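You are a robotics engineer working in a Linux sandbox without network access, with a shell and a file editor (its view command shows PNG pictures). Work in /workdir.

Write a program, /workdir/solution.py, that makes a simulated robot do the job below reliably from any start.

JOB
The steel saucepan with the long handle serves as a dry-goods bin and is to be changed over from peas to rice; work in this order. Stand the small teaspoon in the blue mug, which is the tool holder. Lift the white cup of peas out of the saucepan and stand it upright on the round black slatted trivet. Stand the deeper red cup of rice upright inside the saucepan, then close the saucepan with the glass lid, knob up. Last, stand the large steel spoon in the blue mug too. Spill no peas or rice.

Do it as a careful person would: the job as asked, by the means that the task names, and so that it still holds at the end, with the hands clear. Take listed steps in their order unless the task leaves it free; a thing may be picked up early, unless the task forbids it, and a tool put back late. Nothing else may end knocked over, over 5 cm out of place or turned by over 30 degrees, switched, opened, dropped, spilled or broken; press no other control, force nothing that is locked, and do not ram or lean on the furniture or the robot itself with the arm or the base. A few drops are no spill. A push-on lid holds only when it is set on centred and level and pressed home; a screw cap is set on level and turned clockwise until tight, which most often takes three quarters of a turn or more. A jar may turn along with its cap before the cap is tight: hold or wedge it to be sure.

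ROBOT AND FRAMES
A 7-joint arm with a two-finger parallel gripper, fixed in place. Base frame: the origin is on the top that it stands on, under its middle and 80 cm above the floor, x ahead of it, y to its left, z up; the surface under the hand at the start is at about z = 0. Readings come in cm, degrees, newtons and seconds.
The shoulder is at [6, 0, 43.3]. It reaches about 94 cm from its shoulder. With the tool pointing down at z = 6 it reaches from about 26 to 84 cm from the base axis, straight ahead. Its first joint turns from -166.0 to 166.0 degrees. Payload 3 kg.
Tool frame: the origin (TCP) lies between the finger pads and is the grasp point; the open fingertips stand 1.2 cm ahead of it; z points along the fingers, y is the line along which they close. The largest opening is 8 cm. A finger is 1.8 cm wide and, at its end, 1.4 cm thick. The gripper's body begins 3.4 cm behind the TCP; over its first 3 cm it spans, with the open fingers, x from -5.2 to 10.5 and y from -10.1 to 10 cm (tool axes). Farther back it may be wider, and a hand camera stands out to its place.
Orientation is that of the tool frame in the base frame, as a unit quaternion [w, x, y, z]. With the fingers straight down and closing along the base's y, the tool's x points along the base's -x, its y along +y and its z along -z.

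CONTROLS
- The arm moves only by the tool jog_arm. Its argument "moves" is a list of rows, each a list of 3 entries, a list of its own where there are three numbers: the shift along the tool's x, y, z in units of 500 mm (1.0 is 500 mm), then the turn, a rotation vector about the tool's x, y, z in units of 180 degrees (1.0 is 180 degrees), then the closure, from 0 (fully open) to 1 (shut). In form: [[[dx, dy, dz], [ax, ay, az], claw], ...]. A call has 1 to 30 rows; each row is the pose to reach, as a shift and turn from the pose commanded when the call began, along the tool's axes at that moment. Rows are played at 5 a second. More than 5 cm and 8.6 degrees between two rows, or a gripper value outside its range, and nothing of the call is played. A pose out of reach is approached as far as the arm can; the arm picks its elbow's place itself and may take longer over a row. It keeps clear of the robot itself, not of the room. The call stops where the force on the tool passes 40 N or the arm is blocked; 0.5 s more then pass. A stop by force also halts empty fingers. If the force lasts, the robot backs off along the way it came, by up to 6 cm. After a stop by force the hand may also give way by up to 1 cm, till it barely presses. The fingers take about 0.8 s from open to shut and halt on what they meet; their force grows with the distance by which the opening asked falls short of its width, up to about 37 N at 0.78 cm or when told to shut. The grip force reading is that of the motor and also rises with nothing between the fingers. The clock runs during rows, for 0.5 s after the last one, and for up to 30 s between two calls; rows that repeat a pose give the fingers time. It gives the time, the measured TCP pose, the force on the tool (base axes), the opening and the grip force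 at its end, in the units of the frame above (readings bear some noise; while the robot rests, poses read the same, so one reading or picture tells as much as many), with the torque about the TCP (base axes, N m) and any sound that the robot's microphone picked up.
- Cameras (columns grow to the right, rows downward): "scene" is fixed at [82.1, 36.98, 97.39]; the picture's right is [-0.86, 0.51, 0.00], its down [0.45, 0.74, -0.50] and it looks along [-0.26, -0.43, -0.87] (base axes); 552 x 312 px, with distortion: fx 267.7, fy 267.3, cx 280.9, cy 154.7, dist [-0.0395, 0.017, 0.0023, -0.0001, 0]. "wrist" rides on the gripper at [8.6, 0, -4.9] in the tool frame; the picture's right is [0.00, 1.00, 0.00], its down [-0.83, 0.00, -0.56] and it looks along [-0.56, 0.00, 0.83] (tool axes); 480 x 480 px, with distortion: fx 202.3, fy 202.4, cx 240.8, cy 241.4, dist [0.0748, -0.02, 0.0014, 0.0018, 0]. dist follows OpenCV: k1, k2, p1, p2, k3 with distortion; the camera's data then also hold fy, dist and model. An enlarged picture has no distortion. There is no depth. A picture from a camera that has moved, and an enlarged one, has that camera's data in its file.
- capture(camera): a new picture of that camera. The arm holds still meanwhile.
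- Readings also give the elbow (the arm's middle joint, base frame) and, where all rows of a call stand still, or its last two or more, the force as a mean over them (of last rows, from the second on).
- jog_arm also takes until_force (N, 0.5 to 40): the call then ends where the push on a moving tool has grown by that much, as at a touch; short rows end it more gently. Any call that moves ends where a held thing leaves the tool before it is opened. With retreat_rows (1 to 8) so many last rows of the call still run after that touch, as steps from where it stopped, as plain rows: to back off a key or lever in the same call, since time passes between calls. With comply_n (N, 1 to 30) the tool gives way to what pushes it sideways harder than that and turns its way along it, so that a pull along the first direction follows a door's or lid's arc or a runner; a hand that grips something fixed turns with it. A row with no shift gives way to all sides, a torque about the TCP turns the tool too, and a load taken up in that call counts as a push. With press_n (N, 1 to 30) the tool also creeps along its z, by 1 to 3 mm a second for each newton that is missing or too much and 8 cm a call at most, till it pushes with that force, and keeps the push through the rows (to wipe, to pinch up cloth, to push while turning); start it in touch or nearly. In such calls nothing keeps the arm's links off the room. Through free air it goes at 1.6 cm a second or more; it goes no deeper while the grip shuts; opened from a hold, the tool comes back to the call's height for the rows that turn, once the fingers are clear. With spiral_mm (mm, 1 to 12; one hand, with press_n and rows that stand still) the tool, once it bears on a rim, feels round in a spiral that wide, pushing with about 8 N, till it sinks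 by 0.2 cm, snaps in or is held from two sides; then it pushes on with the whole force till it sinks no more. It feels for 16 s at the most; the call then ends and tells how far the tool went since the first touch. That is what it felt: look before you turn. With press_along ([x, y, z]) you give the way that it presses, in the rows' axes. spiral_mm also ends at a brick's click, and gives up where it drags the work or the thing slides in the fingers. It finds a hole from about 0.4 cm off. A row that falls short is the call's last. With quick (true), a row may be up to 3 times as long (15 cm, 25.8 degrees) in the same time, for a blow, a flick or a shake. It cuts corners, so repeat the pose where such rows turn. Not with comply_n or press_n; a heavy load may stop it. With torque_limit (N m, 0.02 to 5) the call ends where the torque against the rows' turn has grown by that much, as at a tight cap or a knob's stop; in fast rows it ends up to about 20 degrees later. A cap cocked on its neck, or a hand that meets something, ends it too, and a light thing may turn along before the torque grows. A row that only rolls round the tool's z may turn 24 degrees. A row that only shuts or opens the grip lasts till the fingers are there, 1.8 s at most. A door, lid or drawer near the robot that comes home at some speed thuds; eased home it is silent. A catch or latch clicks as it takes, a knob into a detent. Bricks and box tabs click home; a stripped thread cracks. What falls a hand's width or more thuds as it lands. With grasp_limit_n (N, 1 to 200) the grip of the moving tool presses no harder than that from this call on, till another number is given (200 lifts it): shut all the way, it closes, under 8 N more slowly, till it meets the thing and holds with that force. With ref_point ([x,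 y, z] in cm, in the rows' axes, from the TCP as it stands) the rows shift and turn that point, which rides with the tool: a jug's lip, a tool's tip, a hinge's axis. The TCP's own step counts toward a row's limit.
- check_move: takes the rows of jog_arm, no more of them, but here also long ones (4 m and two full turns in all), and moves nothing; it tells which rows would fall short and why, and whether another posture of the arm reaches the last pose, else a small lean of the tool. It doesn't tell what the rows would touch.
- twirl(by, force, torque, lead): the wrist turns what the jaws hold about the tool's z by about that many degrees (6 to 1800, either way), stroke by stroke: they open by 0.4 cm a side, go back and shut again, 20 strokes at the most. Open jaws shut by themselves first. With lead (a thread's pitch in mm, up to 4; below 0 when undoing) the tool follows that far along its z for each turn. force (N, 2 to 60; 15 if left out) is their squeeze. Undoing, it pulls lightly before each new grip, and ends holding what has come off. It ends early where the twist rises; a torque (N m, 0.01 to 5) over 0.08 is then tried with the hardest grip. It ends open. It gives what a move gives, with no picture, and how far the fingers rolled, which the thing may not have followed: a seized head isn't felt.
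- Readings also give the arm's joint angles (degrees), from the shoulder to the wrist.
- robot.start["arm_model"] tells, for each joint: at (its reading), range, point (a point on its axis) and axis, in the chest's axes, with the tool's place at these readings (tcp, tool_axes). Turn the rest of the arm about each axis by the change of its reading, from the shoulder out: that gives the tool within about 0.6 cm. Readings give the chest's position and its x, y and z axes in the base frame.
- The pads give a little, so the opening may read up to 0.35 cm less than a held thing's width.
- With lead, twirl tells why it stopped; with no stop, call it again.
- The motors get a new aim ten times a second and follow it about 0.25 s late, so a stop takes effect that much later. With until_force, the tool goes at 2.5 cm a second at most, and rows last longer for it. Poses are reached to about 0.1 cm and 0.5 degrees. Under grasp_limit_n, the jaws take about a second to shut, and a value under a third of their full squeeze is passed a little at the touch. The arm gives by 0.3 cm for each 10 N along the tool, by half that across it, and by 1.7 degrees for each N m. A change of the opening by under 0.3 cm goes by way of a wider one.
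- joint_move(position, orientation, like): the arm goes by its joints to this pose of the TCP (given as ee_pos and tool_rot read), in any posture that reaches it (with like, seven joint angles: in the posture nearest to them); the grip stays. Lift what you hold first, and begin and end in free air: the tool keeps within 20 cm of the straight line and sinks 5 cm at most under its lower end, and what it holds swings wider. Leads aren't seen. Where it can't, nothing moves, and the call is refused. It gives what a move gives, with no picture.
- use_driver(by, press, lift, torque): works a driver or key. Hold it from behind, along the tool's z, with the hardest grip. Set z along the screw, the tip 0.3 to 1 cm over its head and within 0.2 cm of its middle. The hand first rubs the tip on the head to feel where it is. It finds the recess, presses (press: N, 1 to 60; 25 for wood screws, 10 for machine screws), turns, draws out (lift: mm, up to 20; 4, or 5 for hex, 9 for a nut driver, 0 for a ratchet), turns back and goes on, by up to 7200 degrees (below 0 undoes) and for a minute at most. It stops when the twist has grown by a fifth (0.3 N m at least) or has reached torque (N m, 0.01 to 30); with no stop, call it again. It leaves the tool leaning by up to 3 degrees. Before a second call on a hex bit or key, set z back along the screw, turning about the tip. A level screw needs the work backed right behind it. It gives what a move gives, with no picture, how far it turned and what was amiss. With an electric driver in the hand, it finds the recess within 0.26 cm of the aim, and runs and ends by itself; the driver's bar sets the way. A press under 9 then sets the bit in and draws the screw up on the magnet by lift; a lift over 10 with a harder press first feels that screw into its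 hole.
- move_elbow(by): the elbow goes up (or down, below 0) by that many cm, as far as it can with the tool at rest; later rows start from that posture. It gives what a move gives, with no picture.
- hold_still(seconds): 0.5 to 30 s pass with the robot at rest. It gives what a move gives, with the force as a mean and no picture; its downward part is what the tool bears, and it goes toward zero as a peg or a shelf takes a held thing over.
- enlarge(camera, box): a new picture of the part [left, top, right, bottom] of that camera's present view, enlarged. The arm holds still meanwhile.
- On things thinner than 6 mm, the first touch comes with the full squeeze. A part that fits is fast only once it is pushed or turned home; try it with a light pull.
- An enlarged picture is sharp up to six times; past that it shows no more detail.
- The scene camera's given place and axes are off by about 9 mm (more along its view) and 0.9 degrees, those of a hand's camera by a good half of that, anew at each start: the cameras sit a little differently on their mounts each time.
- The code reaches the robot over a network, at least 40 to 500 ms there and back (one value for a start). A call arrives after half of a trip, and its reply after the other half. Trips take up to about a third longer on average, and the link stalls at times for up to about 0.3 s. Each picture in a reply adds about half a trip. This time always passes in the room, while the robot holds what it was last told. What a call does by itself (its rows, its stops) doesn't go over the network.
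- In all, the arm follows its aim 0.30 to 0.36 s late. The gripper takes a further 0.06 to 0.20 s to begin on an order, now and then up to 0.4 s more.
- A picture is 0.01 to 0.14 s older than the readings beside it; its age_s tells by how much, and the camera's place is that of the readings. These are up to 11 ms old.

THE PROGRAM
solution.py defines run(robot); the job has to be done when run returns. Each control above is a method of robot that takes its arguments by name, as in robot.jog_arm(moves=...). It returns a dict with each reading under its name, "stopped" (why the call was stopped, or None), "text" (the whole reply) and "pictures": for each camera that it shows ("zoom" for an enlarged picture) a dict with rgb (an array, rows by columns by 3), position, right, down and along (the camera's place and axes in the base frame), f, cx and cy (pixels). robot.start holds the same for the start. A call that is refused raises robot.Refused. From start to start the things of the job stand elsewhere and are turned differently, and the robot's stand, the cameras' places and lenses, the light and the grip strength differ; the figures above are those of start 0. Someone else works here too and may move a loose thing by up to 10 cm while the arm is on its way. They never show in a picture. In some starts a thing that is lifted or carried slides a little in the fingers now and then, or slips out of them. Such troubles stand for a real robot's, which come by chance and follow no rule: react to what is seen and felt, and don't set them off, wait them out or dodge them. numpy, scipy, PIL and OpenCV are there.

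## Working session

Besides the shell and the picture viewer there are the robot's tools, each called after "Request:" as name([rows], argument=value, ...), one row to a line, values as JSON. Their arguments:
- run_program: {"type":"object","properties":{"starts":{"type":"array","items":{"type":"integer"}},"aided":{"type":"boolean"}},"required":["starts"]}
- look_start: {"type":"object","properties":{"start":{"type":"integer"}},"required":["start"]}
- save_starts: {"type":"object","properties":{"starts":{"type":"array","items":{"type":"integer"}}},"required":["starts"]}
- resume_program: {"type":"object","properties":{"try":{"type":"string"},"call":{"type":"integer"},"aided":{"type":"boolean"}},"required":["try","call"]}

Start 0 reads:
time_s: 0.0
ee_pos: [37.26, -39.02, 33.87]
tool_rot: [0.0, 0.0, 1.0, 0.0]
contact_force: [-0.7, 0.3, 0.8]
ft_torque: [0.03, 0.0, 0.0]
grip_width: 8.0
finger_force: 0.1
joint angles: [-50.8, -1.0, -0.5, 134.6, 0.0, 46.5, -51.3]
elbow: [10.95, -5.93, 75.39]
chest position: [-0.01, -0.0, 43.3]
chest axes: [[1.0, 0.0, 0.0], [0.0, 1.0, 0.0], [0.0, 0.0, 1.0]]
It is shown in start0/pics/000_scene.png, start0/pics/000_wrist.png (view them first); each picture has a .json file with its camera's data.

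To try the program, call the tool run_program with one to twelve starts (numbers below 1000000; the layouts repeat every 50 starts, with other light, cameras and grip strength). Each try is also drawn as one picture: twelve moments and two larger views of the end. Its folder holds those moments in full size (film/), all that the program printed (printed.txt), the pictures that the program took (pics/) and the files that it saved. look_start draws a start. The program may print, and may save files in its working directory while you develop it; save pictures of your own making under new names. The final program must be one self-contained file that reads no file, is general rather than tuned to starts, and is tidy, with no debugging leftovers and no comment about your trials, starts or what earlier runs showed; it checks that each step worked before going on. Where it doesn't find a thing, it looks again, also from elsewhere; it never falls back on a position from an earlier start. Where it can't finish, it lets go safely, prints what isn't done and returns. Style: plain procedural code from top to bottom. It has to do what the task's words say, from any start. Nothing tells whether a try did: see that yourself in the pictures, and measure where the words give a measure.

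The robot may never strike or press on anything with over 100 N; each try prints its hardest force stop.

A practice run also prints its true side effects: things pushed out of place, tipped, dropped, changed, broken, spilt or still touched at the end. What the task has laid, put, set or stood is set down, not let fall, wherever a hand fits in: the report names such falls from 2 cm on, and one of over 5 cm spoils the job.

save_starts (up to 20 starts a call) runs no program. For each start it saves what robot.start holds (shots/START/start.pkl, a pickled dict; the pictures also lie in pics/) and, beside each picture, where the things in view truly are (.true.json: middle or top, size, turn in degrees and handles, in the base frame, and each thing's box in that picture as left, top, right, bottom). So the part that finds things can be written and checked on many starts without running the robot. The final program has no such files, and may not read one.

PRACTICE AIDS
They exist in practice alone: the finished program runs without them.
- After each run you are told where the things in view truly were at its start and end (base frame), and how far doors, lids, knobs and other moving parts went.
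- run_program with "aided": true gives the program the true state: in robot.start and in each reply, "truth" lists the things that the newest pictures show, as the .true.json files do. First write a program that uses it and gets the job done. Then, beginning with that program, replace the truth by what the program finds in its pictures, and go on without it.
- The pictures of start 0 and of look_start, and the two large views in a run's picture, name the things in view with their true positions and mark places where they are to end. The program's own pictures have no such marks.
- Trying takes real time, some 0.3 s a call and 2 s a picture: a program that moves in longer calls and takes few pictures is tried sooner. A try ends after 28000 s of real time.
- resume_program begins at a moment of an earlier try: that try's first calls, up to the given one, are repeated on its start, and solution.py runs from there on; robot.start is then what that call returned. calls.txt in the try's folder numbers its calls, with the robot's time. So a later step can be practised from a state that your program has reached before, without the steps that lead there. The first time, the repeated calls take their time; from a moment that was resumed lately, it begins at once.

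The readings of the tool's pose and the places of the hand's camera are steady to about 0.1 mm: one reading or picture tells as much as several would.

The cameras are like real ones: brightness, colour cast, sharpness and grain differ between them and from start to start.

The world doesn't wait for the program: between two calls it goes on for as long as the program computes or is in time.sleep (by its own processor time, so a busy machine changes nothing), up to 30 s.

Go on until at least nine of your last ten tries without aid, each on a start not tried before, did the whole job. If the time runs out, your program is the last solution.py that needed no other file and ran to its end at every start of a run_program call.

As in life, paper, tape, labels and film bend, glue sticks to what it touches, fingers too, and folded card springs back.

```bash
cd /workdir; ls -laR . | head -50; cat start0/pics/*.json; nproc; free -g; python3 -c "import cv2, scipy, numpy; print(cv2.__version__, scipy.__version__, numpy.__version__)"
```

```text
.:
total 16
drwxr-xr-x  4 agent agent 4096 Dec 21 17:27 .
drwxr-xr-x 22 root  root  4096 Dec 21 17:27 ..
drwxr-xr-x  2 agent agent 4096 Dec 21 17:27 pics
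drwxr-xr-x  3 agent agent 4096 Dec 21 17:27 start0

./pics:
total 8
drwxr-xr-x 2 agent agent 4096 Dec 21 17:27 .
drwxr-xr-x 4 agent agent 4096 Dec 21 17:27 ..

./start0:
total 12
drwxr-xr-x 3 agent agent 4096 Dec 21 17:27 .
drwxr-xr-x 4 agent agent 4096 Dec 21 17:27 ..
drwxr-xr-x 2 agent agent 4096 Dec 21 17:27 pics

./start0/pics:
total 652
drwxr-xr-x 2 agent agent   4096 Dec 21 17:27 .
drwxr-xr-x 3 agent agent   4096 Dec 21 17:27 ..
-rw-r--r-- 1 agent agent    272 Jan  1  1970 000_scene.json
-rw-r--r-- 1 agent agent 283488 Jan  1  1970 000_scene.png
-rw-r--r-- 1 agent agent    269 Jan  1  1970 000_wrist.json
-rw-r--r-- 1 agent agent 361144 Jan  1  1970 000_wrist.png
{"position": [82.1, 36.98, 97.39], "right": [-0.8579, 0.5139, 0.0], "down": [0.4452, 0.7431, -0.4996], "along": [-0.2567, -0.4286, -0.8663], "f": 267.7, "cx": 280.9, "cy": 154.7, "fy": 267.3, "dist": [-0.0395, 0.017, 0.0023, -0.0001, 0], "model": "radial", "age_s": 0.091}{"position": [28.62, -39.0, 38.63], "right": [-0.0007, 1.0, -0.0017], "down": [0.8262, 0.0016, 0.5634], "along": [0.5634, -0.0011, -0.8262], "f": 202.3, "cx": 240.8, "cy": 241.4, "fy": 202.4, "dist": [0.0748, -0.02, 0.0014, 0.0018, 0], "model": "radial", "age_s": 0.08}2
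               total        used        free      shared  buff/cache   available
Mem:               3           0           3           0           0           3
Swap:              0           0           0
4.12.0 1.16.1 2.3.5
```

View /workdir/start0/pics/000_scene.png

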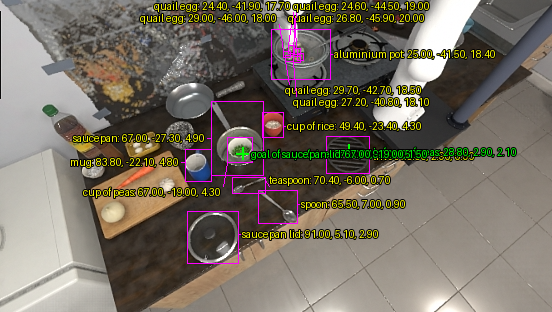

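View /workdir/start0/pics/000_wrist.png

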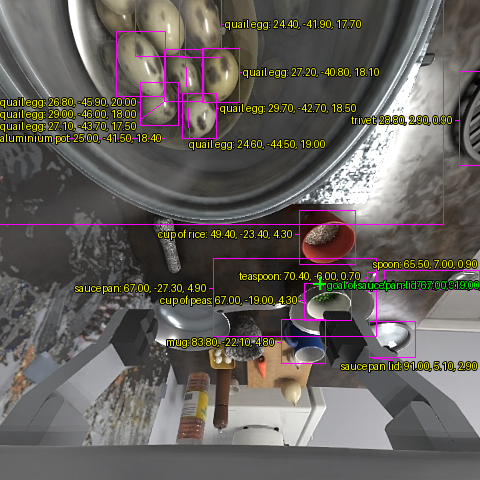

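Request:
save_starts(starts=[0,1,2,3,4,5,6,7,8,9,10,11,12,13,14,15,16,17,18,19])

```text
shots/0: start.pkl, pics/000_scene.true.json, pics/000_wrist.true.json
shots/1: start.pkl, pics/000_scene.true.json, pics/000_wrist.true.json
shots/2: start.pkl, pics/000_scene.true.json, pics/000_wrist.true.json
shots/3: start.pkl, pics/000_scene.true.json, pics/000_wrist.true.json
shots/4: start.pkl, pics/000_scene.true.json, pics/000_wrist.true.json
shots/5: start.pkl, pics/000_scene.true.json, pics/000_wrist.true.json
shots/6: start.pkl, pics/000_scene.true.json, pics/000_wrist.true.json
shots/7: start.pkl, pics/000_scene.true.json, pics/000_wrist.true.json
shots/8: start.pkl, pics/000_scene.true.json, pics/000_wrist.true.json
shots/9: start.pkl, pics/000_scene.true.json, pics/000_wrist.true.json
shots/10: start.pkl, pics/000_scene.true.json, pics/000_wrist.true.json
shots/11: start.pkl, pics/000_scene.true.json, pics/000_wrist.true.json
shots/12: start.pkl, pics/000_scene.true.json, pics/000_wrist.true.json
shots/13: start.pkl, pics/000_scene.true.json, pics/000_wrist.true.json
shots/14: start.pkl, pics/000_scene.true.json, pics/000_wrist.true.json
shots/15: start.pkl, pics/000_scene.true.json, pics/000_wrist.true.json
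shots/16: start.pkl, pics/000_scene.true.json, pics/000_wrist.true.json
shots/17: start.pkl, pics/000_scene.true.json, pics/000_wrist.true.json
shots/18: start.pkl, pics/000_scene.true.json, pics/000_wrist.true.json
shots/19: start.pkl, pics/000_scene.true.json, pics/000_wrist.true.json
```

Request:
look_start(start=1)

```text
time_s: 0.0
ee_pos: [44.2, -19.99, 37.2]
tool_rot: [0.001, 0.0, 1.0, 0.001]
contact_force: [0.1, 0.0, 0.3]
ft_torque: [-0.01, 0.02, 0.0]
grip_width: 8.01
finger_force: 0.1
joint angles: [7.4, -18.9, -34.6, 144.8, -13.4, 51.7, -17.4]
elbow: [2.86, -5.22, 75.29]
chest position: [-0.01, -0.01, 43.31]
chest axes: [[1.0, 0.0, 0.0], [0.0, 1.0, 0.0], [0.0, 0.0, 1.0]]
pictures: runs/002_start1/pics/000_scene.png, runs/002_start1/pics/000_wrist.png
```

```bash
cd /workdir; ls -R shots/0 runs; cat shots/0/pics/000_scene.true.json; echo; python3 -c "
import pickle
s=pickle.load(open('shots/0/start.pkl','rb'))
for k,v in s.items():
    if k=='pictures':
        for c,p in v.items():
            print(c,{a:(b if a!='rgb' else b.shape) for a,b in p.items()})
    else: print(k,repr(v))
"; pip list 2>/dev/null
```

```text
runs:
002_start1

runs/002_start1:
pics

runs/002_start1/pics:
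000_scene.json
000_scene.png
000_wrist.json
000_wrist.png

shots/0:
pics
start.pkl

shots/0/pics:
000_scene.json
000_scene.png
000_scene.true.json
000_wrist.json
000_wrist.png
000_wrist.true.json
{"time_s": 0.0, "things": [{"name": "teaspoon", "centre": [70.4, -6.0, 0.7], "size": [14.0, 2.9, 1.4], "yaw": -3.0, "tilt": 0, "foot_top_z": [0.0, 1.4], "handles": [[68.5, -5.9, 0.7]], "box": [232, 177, 265, 193]}, {"name": "mug", "centre": [83.8, -22.1, 4.8], "size": [11.6, 7.8, 9.5], "yaw": -116.0, "tilt": 0, "foot_top_z": [0.0, 9.5], "handles": [[81.5, -26.9, 5.6]], "box": [185, 149, 211, 181]}, {"name": "cup of peas", "centre": [67.0, -19.0, 4.3], "size": [9.6, 9.4, 7.5], "yaw": 180.0, "tilt": 0, "foot_top_z": [0.5, 8.0], "box": [227, 137, 252, 162]}, {"name": "trivet", "centre": [28.8, 2.9, 0.9], "size": [18.0, 18.0, 1.8], "yaw": -37.0, "tilt": 0, "foot_top_z": [0.0, 1.8], "box": [326, 136, 369, 173]}, {"name": "cup of rice", "centre": [49.4, -23.4, 4.3], "size": [9.0, 8.8, 8.5], "yaw": -65.0, "tilt": 0, "foot_top_z": [0.0, 8.5], "box": [262, 112, 283, 137]}, {"name": "saucepan", "centre": [67.0, -27.3, 4.9], "size": [34.4, 17.8, 9.7], "yaw": -90.0, "tilt": 0, "foot_top_z": [0.0, 9.7], "handles": [[67.0, -38.3, 8.5]], "box": [211, 101, 263, 175]}, {"name": "saucepan lid", "centre": [91.0, 5.1, 2.9], "size": [18.0, 18.0, 5.8], "yaw": 97.0, "tilt": 0, "foot_top_z": [0.0, 5.8], "handles": [[91.0, 5.1, 5.2]], "box": [187, 211, 238, 263]}, {"name": "spoon", "centre": [65.5, 7.0, 0.9], "size": [18.9, 3.9, 1.8], "yaw": 106.0, "tilt": 0, "foot_top_z": [0.0, 1.8], "handles": [[66.3, 4.5, 0.8]], "box": [258, 190, 297, 223]}, {"name": "quail egg", "centre": [29.7, -42.7, 18.5], "size": [3.4, 2.7, 2.7], "yaw": -31.0, "tilt": 107, "foot_top_z": [16.7, 20.4], "box": [285, 55, 293, 61]},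 {"name": "quail egg", "centre": [26.8, -45.9, 20.0], "size": [3.4, 2.7, 2.7], "yaw": 25.0, "tilt": 171, "foot_top_z": [18.3, 21.6], "box": [288, 45, 294, 53]}, {"name": "quail egg", "centre": [27.2, -40.8, 18.1], "size": [3.4, 2.7, 2.7], "yaw": -32.0, "tilt": 163, "foot_top_z": [16.2, 20.0], "box": [293, 56, 300, 62]}, {"name": "quail egg", "centre": [29.0, -46.0, 18.0], "size": [3.4, 2.7, 2.7], "yaw": -51.0, "tilt": 87, "foot_top_z": [16.4, 19.5], "box": [283, 51, 290, 57]}, {"name": "quail egg", "centre": [27.1, -43.7, 17.5], "size": [3.4, 2.7, 2.7], "yaw": -151.0, "tilt": 64, "foot_top_z": [15.3, 19.6]}, {"name": "aluminium pot", "centre": [25.0, -41.5, 18.4], "size": [25.0, 25.0, 11.2], "yaw": -180.0, "tilt": 0, "foot_top_z": [12.8, 24.0], "box": [271, 29, 330, 79]}, {"name": "quail egg", "centre": [24.6, -44.5, 19.0], "size": [3.4, 2.7, 2.7], "yaw": -111.0, "tilt": 54, "foot_top_z": [16.6, 21.4], "box": [293, 48, 300, 54]}, {"name": "quail egg", "centre": [24.4, -41.9, 17.7], "size": [3.4, 2.7, 2.7], "yaw": 29.0, "tilt": 144, "foot_top_z": [15.5, 19.8], "box": [297, 53, 303, 60]}]}
stopped None
text 'time_s: 0.0\nee_pos: [37.26, -39.02, 33.87]\ntool_rot: [0.0, 0.0, 1.0, 0.0]\ncontact_force: [-0.7, 0.3, 0.8]\nft_torque: [0.03, 0.0, 0.0]\ngrip_width: 8.0\nfinger_force: 0.1\njoint angles: [-50.8, -1.0, -0.5, 134.6, 0.0, 46.5, -51.3]\nelbow: [10.95, -5.93, 75.39]\nchest position: [-0.01, -0.0, 43.3]\nchest axes: [[1.0, 0.0, 0.0], [0.0, 1.0, 0.0], [0.0, 0.0, 1.0]]'
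time_s 0.0
ee_pos [37.26, -39.02, 33.87]
tool_rot [0.0, 0.0, 1.0, 0.0]
contact_force [-0.7, 0.3, 0.8]
ft_torque [0.03, 0.0, 0.0]
grip_width 8.0
finger_force 0.1
joint angles [-50.8, -1.0, -0.5, 134.6, 0.0, 46.5, -51.3]
elbow [10.95, -5.93, 75.39]
chest position [-0.01, -0.0, 43.3]
chest axes [[1.0, 0.0, 0.0], [0.0, 1.0, 0.0], [0.0, 0.0, 1.0]]
scene {'position': array([82.1 , 36.98, 97.39]), 'right': array([-0.8579,  0.5139,  0.    ]), 'down': array([ 0.4452,  0.7431, -0.4996]), 'along': array([-0.2567, -0.4286, -0.8663]), 'f': 267.7, 'cx': 280.9, 'cy': 154.7, 'fy': 267.3, 'dist': array([-0.0395,  0.017 ,  0.0023, -0.0001,  0.    ]), 'model': 'radial', 'age_s': 0.091, 'rgb': (312, 552, 3)}
wrist {'position': array([ 28.62, -39.  ,  38.63]), 'right': array([-7.0e-04,  1.0e+00, -1.7e-03]), 'down': array([0.8262, 0.0016, 0.5634]), 'along': array([ 0.5634, -0.0011, -0.8262]), 'f': 202.3, 'cx': 240.8, 'cy': 241.4, 'fy': 202.4, 'dist': array([ 0.0748, -0.02  ,  0.0014,  0.0018,  0.    ]), 'model': 'radial', 'age_s': 0.08, 'rgb': (480, 480, 3)}
arm_model {'at': [-50.79, -1.04, -0.51, 134.58, -0.02, 46.45, -51.3], 'range': [[-164.0, 164.0], [-99.0, 99.0], [-164.0, 164.0], [6.0, 174.0], [-164.0, 164.0], [-33.0, 179.0], [-209.0, 119.0]], 'point': [[6.0, 0.0, 0.0], [6.0, 0.0, 0.0], [5.64, 0.44, 31.6], [10.8, -6.0, 31.75], [31.75, -32.15, 11.27], [31.75, -32.15, 11.27], [37.26, -39.02, 0.57]], 'axis': [[0.0, 0.0, 1.0], [0.7749, 0.6321, 0.0], [-0.0114, 0.014, 0.9998], [0.7805, 0.6252, 0.0002], [0.4532, -0.5656, -0.689], [0.7803, 0.6254, 0.0], [0.0, 0.0, -1.0]], 'slides': [False, False, False, False, False, False, False], 'tcp': [37.26, -39.02, -9.43], 'tool_axes': [[-1.0, -0.0001, 0.0], [-0.0001, 1.0, 0.0], [0.0, 0.0, -1.0]]}
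```

View /workdir/runs/002_start1/pics/000_scene.png

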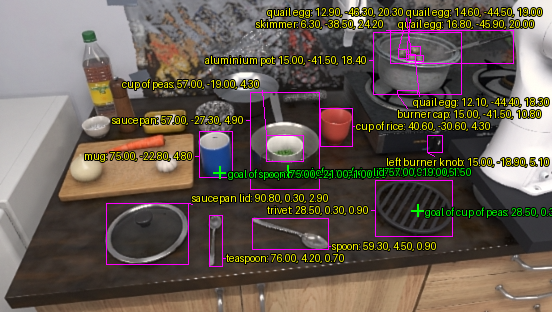

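Request:
save_starts(starts=[20,21,22,23,24,25,26,27,28,29,30,31,32,33,34,35,36,37,38,39])

```text
shots/20: start.pkl, pics/000_scene.true.json, pics/000_wrist.true.json
shots/21: start.pkl, pics/000_scene.true.json, pics/000_wrist.true.json
shots/22: start.pkl, pics/000_scene.true.json, pics/000_wrist.true.json
shots/23: start.pkl, pics/000_scene.true.json, pics/000_wrist.true.json
shots/24: start.pkl, pics/000_scene.true.json, pics/000_wrist.true.json
shots/25: start.pkl, pics/000_scene.true.json, pics/000_wrist.true.json
shots/26: start.pkl, pics/000_scene.true.json, pics/000_wrist.true.json
shots/27: start.pkl, pics/000_scene.true.json, pics/000_wrist.true.json
shots/28: start.pkl, pics/000_scene.true.json, pics/000_wrist.true.json
shots/29: start.pkl, pics/000_scene.true.json, pics/000_wrist.true.json
shots/30: start.pkl, pics/000_scene.true.json, pics/000_wrist.true.json
shots/31: start.pkl, pics/000_scene.true.json, pics/000_wrist.true.json
shots/32: start.pkl, pics/000_scene.true.json, pics/000_wrist.true.json
shots/33: start.pkl, pics/000_scene.true.json, pics/000_wrist.true.json
shots/34: start.pkl, pics/000_scene.true.json, pics/000_wrist.true.json
shots/35: start.pkl, pics/000_scene.true.json, pics/000_wrist.true.json
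shots/36: start.pkl, pics/000_scene.true.json, pics/000_wrist.true.json
shots/37: start.pkl, pics/000_scene.true.json, pics/000_wrist.true.json
shots/38: start.pkl, pics/000_scene.true.json, pics/000_wrist.true.json
shots/39: start.pkl, pics/000_scene.true.json, pics/000_wrist.true.json
```

```bash
cd /workdir; mkdir -p dev; cat > dev/mont.py <<'E'
import pickle,sys,cv2,numpy as np
def mont(ids,name,cam='scene',cols=3):
    ims=[]
    for i in ids:
        s=pickle.load(open(f'shots/{i}/start.pkl','rb'))
        im=s['pictures'][cam]['rgb'][:,:,::-1].copy()
        cv2.putText(im,str(i),(5,20),0,0.7,(0,255,255),2)
        ims.append(im)
    H=max(i.shape[0] for i in ims);W=max(i.shape[1] for i in ims)
    rows=(len(ims)+cols-1)//cols
    out=np.zeros((rows*H,cols*W,3),np.uint8)
    for k,im in enumerate(ims):
        out[k//cols*H:k//cols*H+im.shape[0],k%cols*W:k%cols*W+im.shape[1]]=im
    cv2.imwrite(name,out)
if __name__=='__main__':
    mont(range(0,12),'dev/m0.png');mont(range(12,24),'dev/m1.png')
E
python3 dev/mont.py
python3 - <<'E'
import pickle,json,numpy as np
for i in range(40):
    s=pickle.load(open(f'shots/{i}/start.pkl','rb'))
    T={}
    for c in ['wrist','scene']:
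        for t in json.load(open(f'shots/{i}/pics/000_{c}.true.json'))['things']: T[t['name']]=t
    p=s['pictures']['scene']
    print(i,'ee',s['ee_pos'],'cam',p['position'],p['f'],p['rgb'].shape,p['model'], 'w',s['pictures']['wrist']['f'],s['pictures']['wrist']['rgb'].shape)
    print('    ',' | '.join(f"{n[:8]} {T[n]['centre'][0]:.0f},{T[n]['centre'][1]:.0f} {T[n]['yaw']:.0f}" if n in T else n+' -' for n in ['teaspoon','spoon','mug','cup of peas','cup of rice','saucepan','saucepan lid','trivet','aluminium pot']))
E
```

```text
0 ee [37.26, -39.02, 33.87] cam [82.1  36.98 97.39] 267.7 (312, 552, 3) radial w 202.3 (480, 480, 3)
     teaspoon 70,-6 -3 | spoon 66,7 106 | mug 84,-22 -116 | cup of p 67,-19 180 | cup of r 49,-23 -65 | saucepan 67,-27 -90 | saucepan 91,5 97 | trivet 29,3 -37 | aluminiu 25,-42 -180
1 ee [44.2, -19.99, 37.2] cam [68.72 66.03 69.66] 409.4 (312, 552, 3) radial w 202.3 (480, 480, 3)
     teaspoon 76,4 -95 | spoon 59,4 143 | mug 75,-23 -90 | cup of p 57,-19 180 | cup of r 41,-31 171 | saucepan 57,-27 -90 | saucepan 91,0 12 | trivet 28,0 -131 | aluminiu 15,-42 -180
2 ee [43.43, 14.78, 41.08] cam [124.94  46.43  89.78] 289.5 (312, 552, 3) radial w 202.3 (480, 480, 3)
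     teaspoon 85,2 6 | spoon 80,-6 2 | mug 92,-20 -86 | cup of p 77,-19 180 | cup of r 60,-21 -166 | saucepan 77,-27 -90 | saucepan 119,-0 90 | trivet 46,5 26 | aluminium pot -
3 ee [44.2, 6.36, 40.16] cam [ 76.17  47.24 105.28] 362.3 (312, 552, 3) radial w 202.3 (480, 480, 3)
     teaspoon 74,3 180 | spoon 61,2 -75 | mug 80,-23 -90 | cup of p 62,-19 180 | cup of r 44,-11 85 | saucepan 62,-27 -90 | saucepan 96,2 -113 | trivet 26,2 -112 | aluminium pot -
4 ee [40.7, -26.39, 38.5] cam [126.09 -38.41 102.11] 387.6 (312, 552, 3) radial w 202.3 (480, 480, 3)
     teaspoon 71,10 -37 | spoon 58,5 73 | mug 85,-23 -90 | cup of p 67,-19 180 | cup of r 51,-13 180 | saucepan 67,-27 -90 | saucepan 106,3 -1 | trivet 34,0 -74 | aluminiu 25,-42 180
5 ee [42.27, -17.98, 37.35] cam [139.93 -40.8  103.95] 393.9 (312, 552, 3) radial w 202.3 (480, 480, 3)
     teaspoon 84,5 88 | spoon 70,-0 180 | mug 85,-23 -90 | cup of p 67,-19 180 | cup of r 49,-26 153 | saucepan 67,-27 -90 | saucepan 115,3 55 | trivet 34,-8 -8 | aluminiu 25,-42 180
6 ee [38.44, -29.58, 38.26] cam [102.98  32.92 103.72] 264.1 (312, 552, 3) radial w 202.3 (480, 480, 3)
     teaspoon 61,9 43 | spoon 66,-5 -5 | mug 76,-20 -87 | cup of p 57,-19 180 | cup of r 42,-18 84 | saucepan 57,-27 -90 | saucepan 98,1 109 | trivet 27,1 -83 | aluminiu 15,-42 -180
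7 ee [36.71, -32.45, 33.16] cam [ 72.95 105.76  95.77] 409.4 (312, 552, 3) radial w 202.3 (480, 480, 3)
     teaspoon 70,9 -149 | spoon 65,-0 180 | mug 78,-21 -103 | cup of p 62,-19 180 | cup of r 45,-20 5 | saucepan 62,-27 -90 | saucepan 102,0 -13 | trivet 27,7 -179 | aluminiu 20,-42 180
8 ee [42.73, -10.42, 39.53] cam [29.86 58.41 76.68] 409.4 (312, 552, 3) radial w 202.3 (480, 480, 3)
     teaspoon 73,-2 92 | spoon 52,-1 -21 | mug 73,-19 -73 | cup of p 57,-19 180 | cup of r 41,-26 81 | saucepan 57,-27 -90 | saucepan 94,1 -155 | trivet 30,2 174 | aluminium pot -
9 ee [47.07, 11.68, 40.46] cam [92.84 45.58 85.32] 334.1 (312, 552, 3) radial w 202.3 (480, 480, 3)
     teaspoon 69,6 62 | spoon 55,3 78 | mug 75,-23 -90 | cup of p 57,-19 180 | cup of r 39,-18 -130 | saucepan 57,-27 -90 | saucepan 89,2 -174 | trivet 40,3 180 | aluminium pot -
10 ee [37.39, -30.9, 40.23] cam [ 95.33  95.74 102.21] 409.4 (312, 552, 3) radial w 202.3 (480, 480, 3)
     teaspoon 82,-0 -116 | spoon 60,-5 11 | mug 68,-22 93 | cup of p 52,-19 180 | cup of r 34,-21 69 | saucepan 52,-27 -90 | saucepan 99,5 170 | trivet 27,1 151 | aluminiu 10,-42 180
11 ee [48.5, -0.94, 40.82] cam [77.38 70.72 72.45] 409.4 (312, 552, 3) radial w 202.3 (480, 480, 3)
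     teaspoon 66,-1 -92 | spoon 50,0 -180 | mug 65,-23 -90 | cup of p 47,-19 180 | cup of r 31,-13 180 | saucepan 47,-27 -90 | saucepan 88,5 129 | trivet 30,3 180 | aluminium pot -
12 ee [50.1, 2.55, 32.8] cam [ 65.31 111.48  97.64] 257.3 (312, 552, 3) radial w 202.3 (480, 480, 3)
     teaspoon 54,58 -135 | spoon 58,50 43 | mug 76,44 -45 | cup of p 61,34 -135 | cup of r 50,20 -26 | saucepan 67,28 -45 | saucepan 74,80 43 | trivet 16,23 -101 | aluminiu 47,-12 -135
13 ee [48.27, 4.93, 31.25] cam [ 73.81  73.56 131.07] 409.4 (312, 552, 3) radial w 202.3 (480, 480, 3)
     teaspoon 79,6 79 | spoon 57,3 -50 | mug 75,-23 -90 | cup of p 57,-19 180 | cup of r 42,-34 179 | saucepan 57,-27 -90 | saucepan 96,4 -19 | trivet 26,2 -90 | aluminium pot -
14 ee [27.68, -36.17, 35.71] cam [106.94  50.37 101.83] 251.4 (312, 552, 3) radial w 202.3 (480, 480, 3)
     teaspoon 82,0 -79 | spoon 69,4 -125 | mug 92,-25 -92 | cup of p 77,-19 180 | cup of r 60,-22 30 | saucepan 77,-27 -90 | saucepan 114,3 135 | trivet 40,2 -8 | aluminiu 35,-42 180
15 ee [47.09, 8.88, 36.78] cam [126.49 -52.05  70.73] 409.4 (312, 552, 3) radial w 202.3 (480, 480, 3)
     teaspoon 55,0 -4 | spoon 57,9 -7 | mug 64,-20 83 | cup of p 47,-19 180 | cup of r 29,-24 -30 | saucepan 47,-27 -90 | saucepan 85,3 -76 | trivet 27,6 91 | aluminium pot -
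16 ee [48.27, 4.47, 37.77] cam [114.86   5.16  97.34] 263.9 (312, 552, 3) radial w 202.3 (480, 480, 3)
     teaspoon 66,5 -11 | spoon 71,-4 -12 | mug 80,-23 -90 | cup of p 62,-19 180 | cup of r 46,-16 -7 | saucepan 62,-27 -90 | saucepan 94,1 -18 | trivet 42,3 24 | aluminium pot -
17 ee [41.91, 17.41, 40.76] cam [96.79 59.14 66.92] 345.3 (312, 552, 3) radial w 202.3 (480, 480, 3)
     teaspoon 57,12 9 | spoon 50,-0 180 | mug 63,-18 -93 | cup of p 47,-19 180 | cup of r 30,-25 115 | saucepan 47,-27 -90 | saucepan 85,2 -12 | trivet 26,5 109 | aluminium pot -
18 ee [44.4, -9.82, 39.64] cam [70.69 80.6  73.91] 349.6 (312, 552, 3) radial w 202.3 (480, 480, 3)
     teaspoon 79,9 -167 | spoon 70,-3 -21 | mug 85,-23 -90 | cup of p 67,-19 180 | cup of r 51,-13 180 | saucepan 67,-27 -90 | saucepan 105,5 101 | trivet 29,5 -137 | aluminiu 25,-42 180
19 ee [55.02, 2.04, 37.05] cam [ 88.05  51.81 107.49] 343.3 (312, 552, 3) radial w 202.3 (480, 480, 3)
     teaspoon 80,-4 -10 | spoon 65,5 105 | mug 85,-21 94 | cup of p 67,-19 180 | cup of r 51,-20 7 | saucepan 67,-27 -90 | saucepan 109,4 136 | trivet 31,2 -83 | aluminium pot -
20 ee [52.52, -7.54, 41.39] cam [54.24 64.15 74.35] 409.4 (312, 552, 3) radial w 202.3 (480, 480, 3)
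     teaspoon 74,-1 86 | spoon 55,5 42 | mug 75,-23 -90 | cup of p 57,-19 180 | cup of r 41,-27 -11 | saucepan 57,-27 -90 | saucepan 90,-1 -13 | trivet 32,6 -9 | aluminium pot -
21 ee [38.69, -15.84, 40.39] cam [113.14  48.97  78.42] 271.8 (312, 552, 3) radial w 202.3 (480, 480, 3)
     teaspoon 69,3 180 | spoon 64,10 176 | mug 72,-17 98 | cup of p 57,-19 180 | cup of r 40,-16 -43 | saucepan 57,-27 -90 | saucepan 94,4 144 | trivet 35,4 96 | aluminiu 15,-42 180
22 ee [33.4, 24.78, 41.47] cam [140.26 -22.23  90.49] 272.7 (312, 552, 3) radial w 202.3 (480, 480, 3)
     teaspoon 65,10 -142 | spoon 82,-4 163 | mug 80,-23 -90 | cup of p 62,-19 180 | cup of r 46,-26 162 | saucepan 62,-27 -90 | saucepan 108,2 1 | trivet 25,5 11 | aluminium pot -
23 ee [37.45, -30.87, 33.85] cam [122.56   0.91  89.36] 268.5 (312, 552, 3) radial w 202.3 (480, 480, 3)
     teaspoon 78,3 91 | spoon 53,4 48 | mug 74,-20 80 | cup of p 57,-19 180 | cup of r 41,-13 180 | saucepan 57,-27 -90 | saucepan 94,2 -81 | trivet 29,6 17 | aluminiu 15,-42 180
24 ee [46.98, 4.04, 33.11] cam [68.22 71.32 72.04] 409.4 (312, 552, 3) radial w 202.3 (480, 480, 3)
     teaspoon 56,7 176 | spoon 51,-2 24 | mug 64,-22 97 | cup of p 47,-19 180 | cup of r 30,-31 -54 | saucepan 47,-27 -90 | saucepan 89,4 -50 | trivet 24,5 83 | aluminium pot -
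25 ee [43.92, -3.93, 38.81] cam [108.63  68.58 107.59] 287.4 (312, 552, 3) radial w 202.3 (480, 480, 3)
     teaspoon 65,54 61 | spoon 39,42 140 | mug 67,36 -134 | cup of p 54,27 -135 | cup of r 38,20 -135 | saucepan 60,21 -45 | saucepan 76,77 119 | trivet 22,29 33 | aluminiu 40,-19 -135
26 ee [39.92, -23.08, 32.22] cam [138.85 -21.12  67.38] 352.0 (312, 552, 3) radial w 202.3 (480, 480, 3)
     teaspoon 51,8 10 | spoon 72,2 74 | mug 71,-23 91 | cup of p 57,-19 180 | cup of r 39,-23 -23 | saucepan 57,-27 -90 | saucepan 92,-1 6 | trivet 26,3 -23 | aluminiu 15,-42 -180
27 ee [34.6, -34.8, 40.36] cam [115.24  61.51  88.52] 267.2 (312, 552, 3) radial w 202.3 (480, 480, 3)
     teaspoon 87,6 171 | spoon 80,-0 180 | mug 94,-19 3 | cup of p 77,-19 180 | cup of r 62,-14 0 | saucepan 77,-27 -90 | saucepan 117,3 62 | trivet 39,2 62 | aluminiu 35,-42 180
28 ee [40.09, 13.38, 36.52] cam [117.45  43.85  96.47] 289.8 (312, 552, 3) radial w 202.3 (480, 480, 3)
     teaspoon 89,3 180 | spoon 80,-0 180 | mug 92,-11 85 | cup of p 77,-19 180 | cup of r 61,-31 -167 | saucepan 77,-27 -90 | saucepan 116,2 3 | trivet 43,-7 7 | aluminium pot -
29 ee [41.94, 14.8, 31.97] cam [121.51 -11.9  102.09] 267.2 (312, 552, 3) radial w 202.3 (480, 480, 3)
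     teaspoon 75,5 91 | spoon 56,5 -98 | mug 75,-16 87 | cup of p 57,-19 180 | cup of r 41,-13 180 | saucepan 57,-27 -90 | saucepan 96,1 -152 | trivet 32,5 146 | aluminium pot -
30 ee [43.58, 21.31, 36.72] cam [123.26  25.11  77.06] 271.2 (312, 552, 3) radial w 202.3 (480, 480, 3)
     teaspoon 75,4 -30 | spoon 53,-4 -15 | mug 63,-23 -180 | cup of p 47,-19 180 | cup of r 30,-18 -137 | saucepan 47,-27 -90 | saucepan 93,1 -91 | trivet 25,4 -180 | aluminium pot -
31 ee [36.23, -42.28, 38.03] cam [ 79.99 111.6   97.53] 409.4 (312, 552, 3) radial w 202.3 (480, 480, 3)
     teaspoon 79,3 180 | spoon 68,-4 7 | mug 85,-23 -90 | cup of p 67,-19 180 | cup of r 49,-17 85 | saucepan 67,-27 -90 | saucepan 114,4 -136 | trivet 33,2 -75 | aluminiu 25,-42 180
32 ee [39.29, 14.11, 40.01] cam [148.28  10.11  85.48] 265.8 (312, 552, 3) radial w 202.3 (480, 480, 3)
     teaspoon 82,3 1 | spoon 54,5 -89 | mug 74,-16 -109 | cup of p 57,-19 180 | cup of r 40,-16 18 | saucepan 57,-27 -90 | saucepan 110,5 -85 | trivet 36,4 -176 | aluminium pot -
33 ee [45.31, -11.22, 32.92] cam [67.9  69.63 95.24] 346.8 (312, 552, 3) radial w 202.3 (480, 480, 3)
     teaspoon 63,3 7 | spoon 68,-5 2 | mug 79,-20 -71 | cup of p 62,-19 180 | cup of r 46,-13 180 | saucepan 62,-27 -90 | saucepan 113,2 -151 | trivet 31,4 79 | aluminiu 20,-42 180
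34 ee [46.38, -14.19, 36.88] cam [75.12 70.09 81.57] 382.1 (312, 552, 3) radial w 202.3 (480, 480, 3)
     teaspoon 74,5 85 | spoon 61,6 95 | mug 80,-23 -90 | cup of p 62,-19 180 | cup of r 46,-12 1 | saucepan 62,-27 -90 | saucepan 97,2 77 | trivet 27,5 44 | aluminiu 20,-42 -180
35 ee [26.3, -33.35, 36.45] cam [72.9  57.71 97.37] 336.6 (312, 552, 3) radial w 202.3 (480, 480, 3)
     teaspoon 57,8 157 | spoon 60,-0 180 | mug 74,-19 -82 | cup of p 57,-19 180 | cup of r 41,-20 -78 | saucepan 57,-27 -90 | saucepan 98,0 -115 | trivet 27,4 -119 | aluminiu 15,-42 180
36 ee [47.73, 8.63, 38.83] cam [ 88.02  67.73 133.36] 409.4 (312, 552, 3) radial w 202.3 (480, 480, 3)
     teaspoon 76,10 -158 | spoon 56,2 -119 | mug 85,-23 -90 | cup of p 67,-19 180 | cup of r 50,-24 -20 | saucepan 67,-27 -90 | saucepan 102,3 -96 | trivet 27,2 -105 | aluminium pot -
37 ee [48.26, 6.83, 35.64] cam [100.93  54.98  94.32] 349.4 (312, 552, 3) radial w 202.3 (480, 480, 3)
     teaspoon 82,10 -18 | spoon 80,-0 180 | mug 93,-11 68 | cup of p 77,-19 180 | cup of r 61,-13 180 | saucepan 77,-27 -90 | saucepan 117,0 160 | trivet 50,5 87 | aluminium pot -
38 ee [37.54, -30.74, 41.26] cam [59.88 73.99 74.31] 409.4 (312, 552, 3) radial w 202.3 (480, 480, 3)
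     teaspoon 73,7 98 | spoon 54,8 25 | mug 74,-22 -3 | cup of p 57,-19 180 | cup of r 39,-30 70 | saucepan 57,-27 -90 | saucepan 94,5 -142 | trivet 26,-5 142 | aluminiu 15,-42 -180
39 ee [48.29, 28.36, 32.58] cam [126.59  65.48 103.53] 409.4 (312, 552, 3) radial w 202.3 (480, 480, 3)
     teaspoon 70,12 2 | spoon 53,3 -72 | mug 79,-24 -84 | cup of p 62,-19 180 | cup of r 45,-22 -80 | saucepan 62,-27 -90 | saucepan 92,3 144 | trivet 26,-1 -39 | aluminium pot -
```

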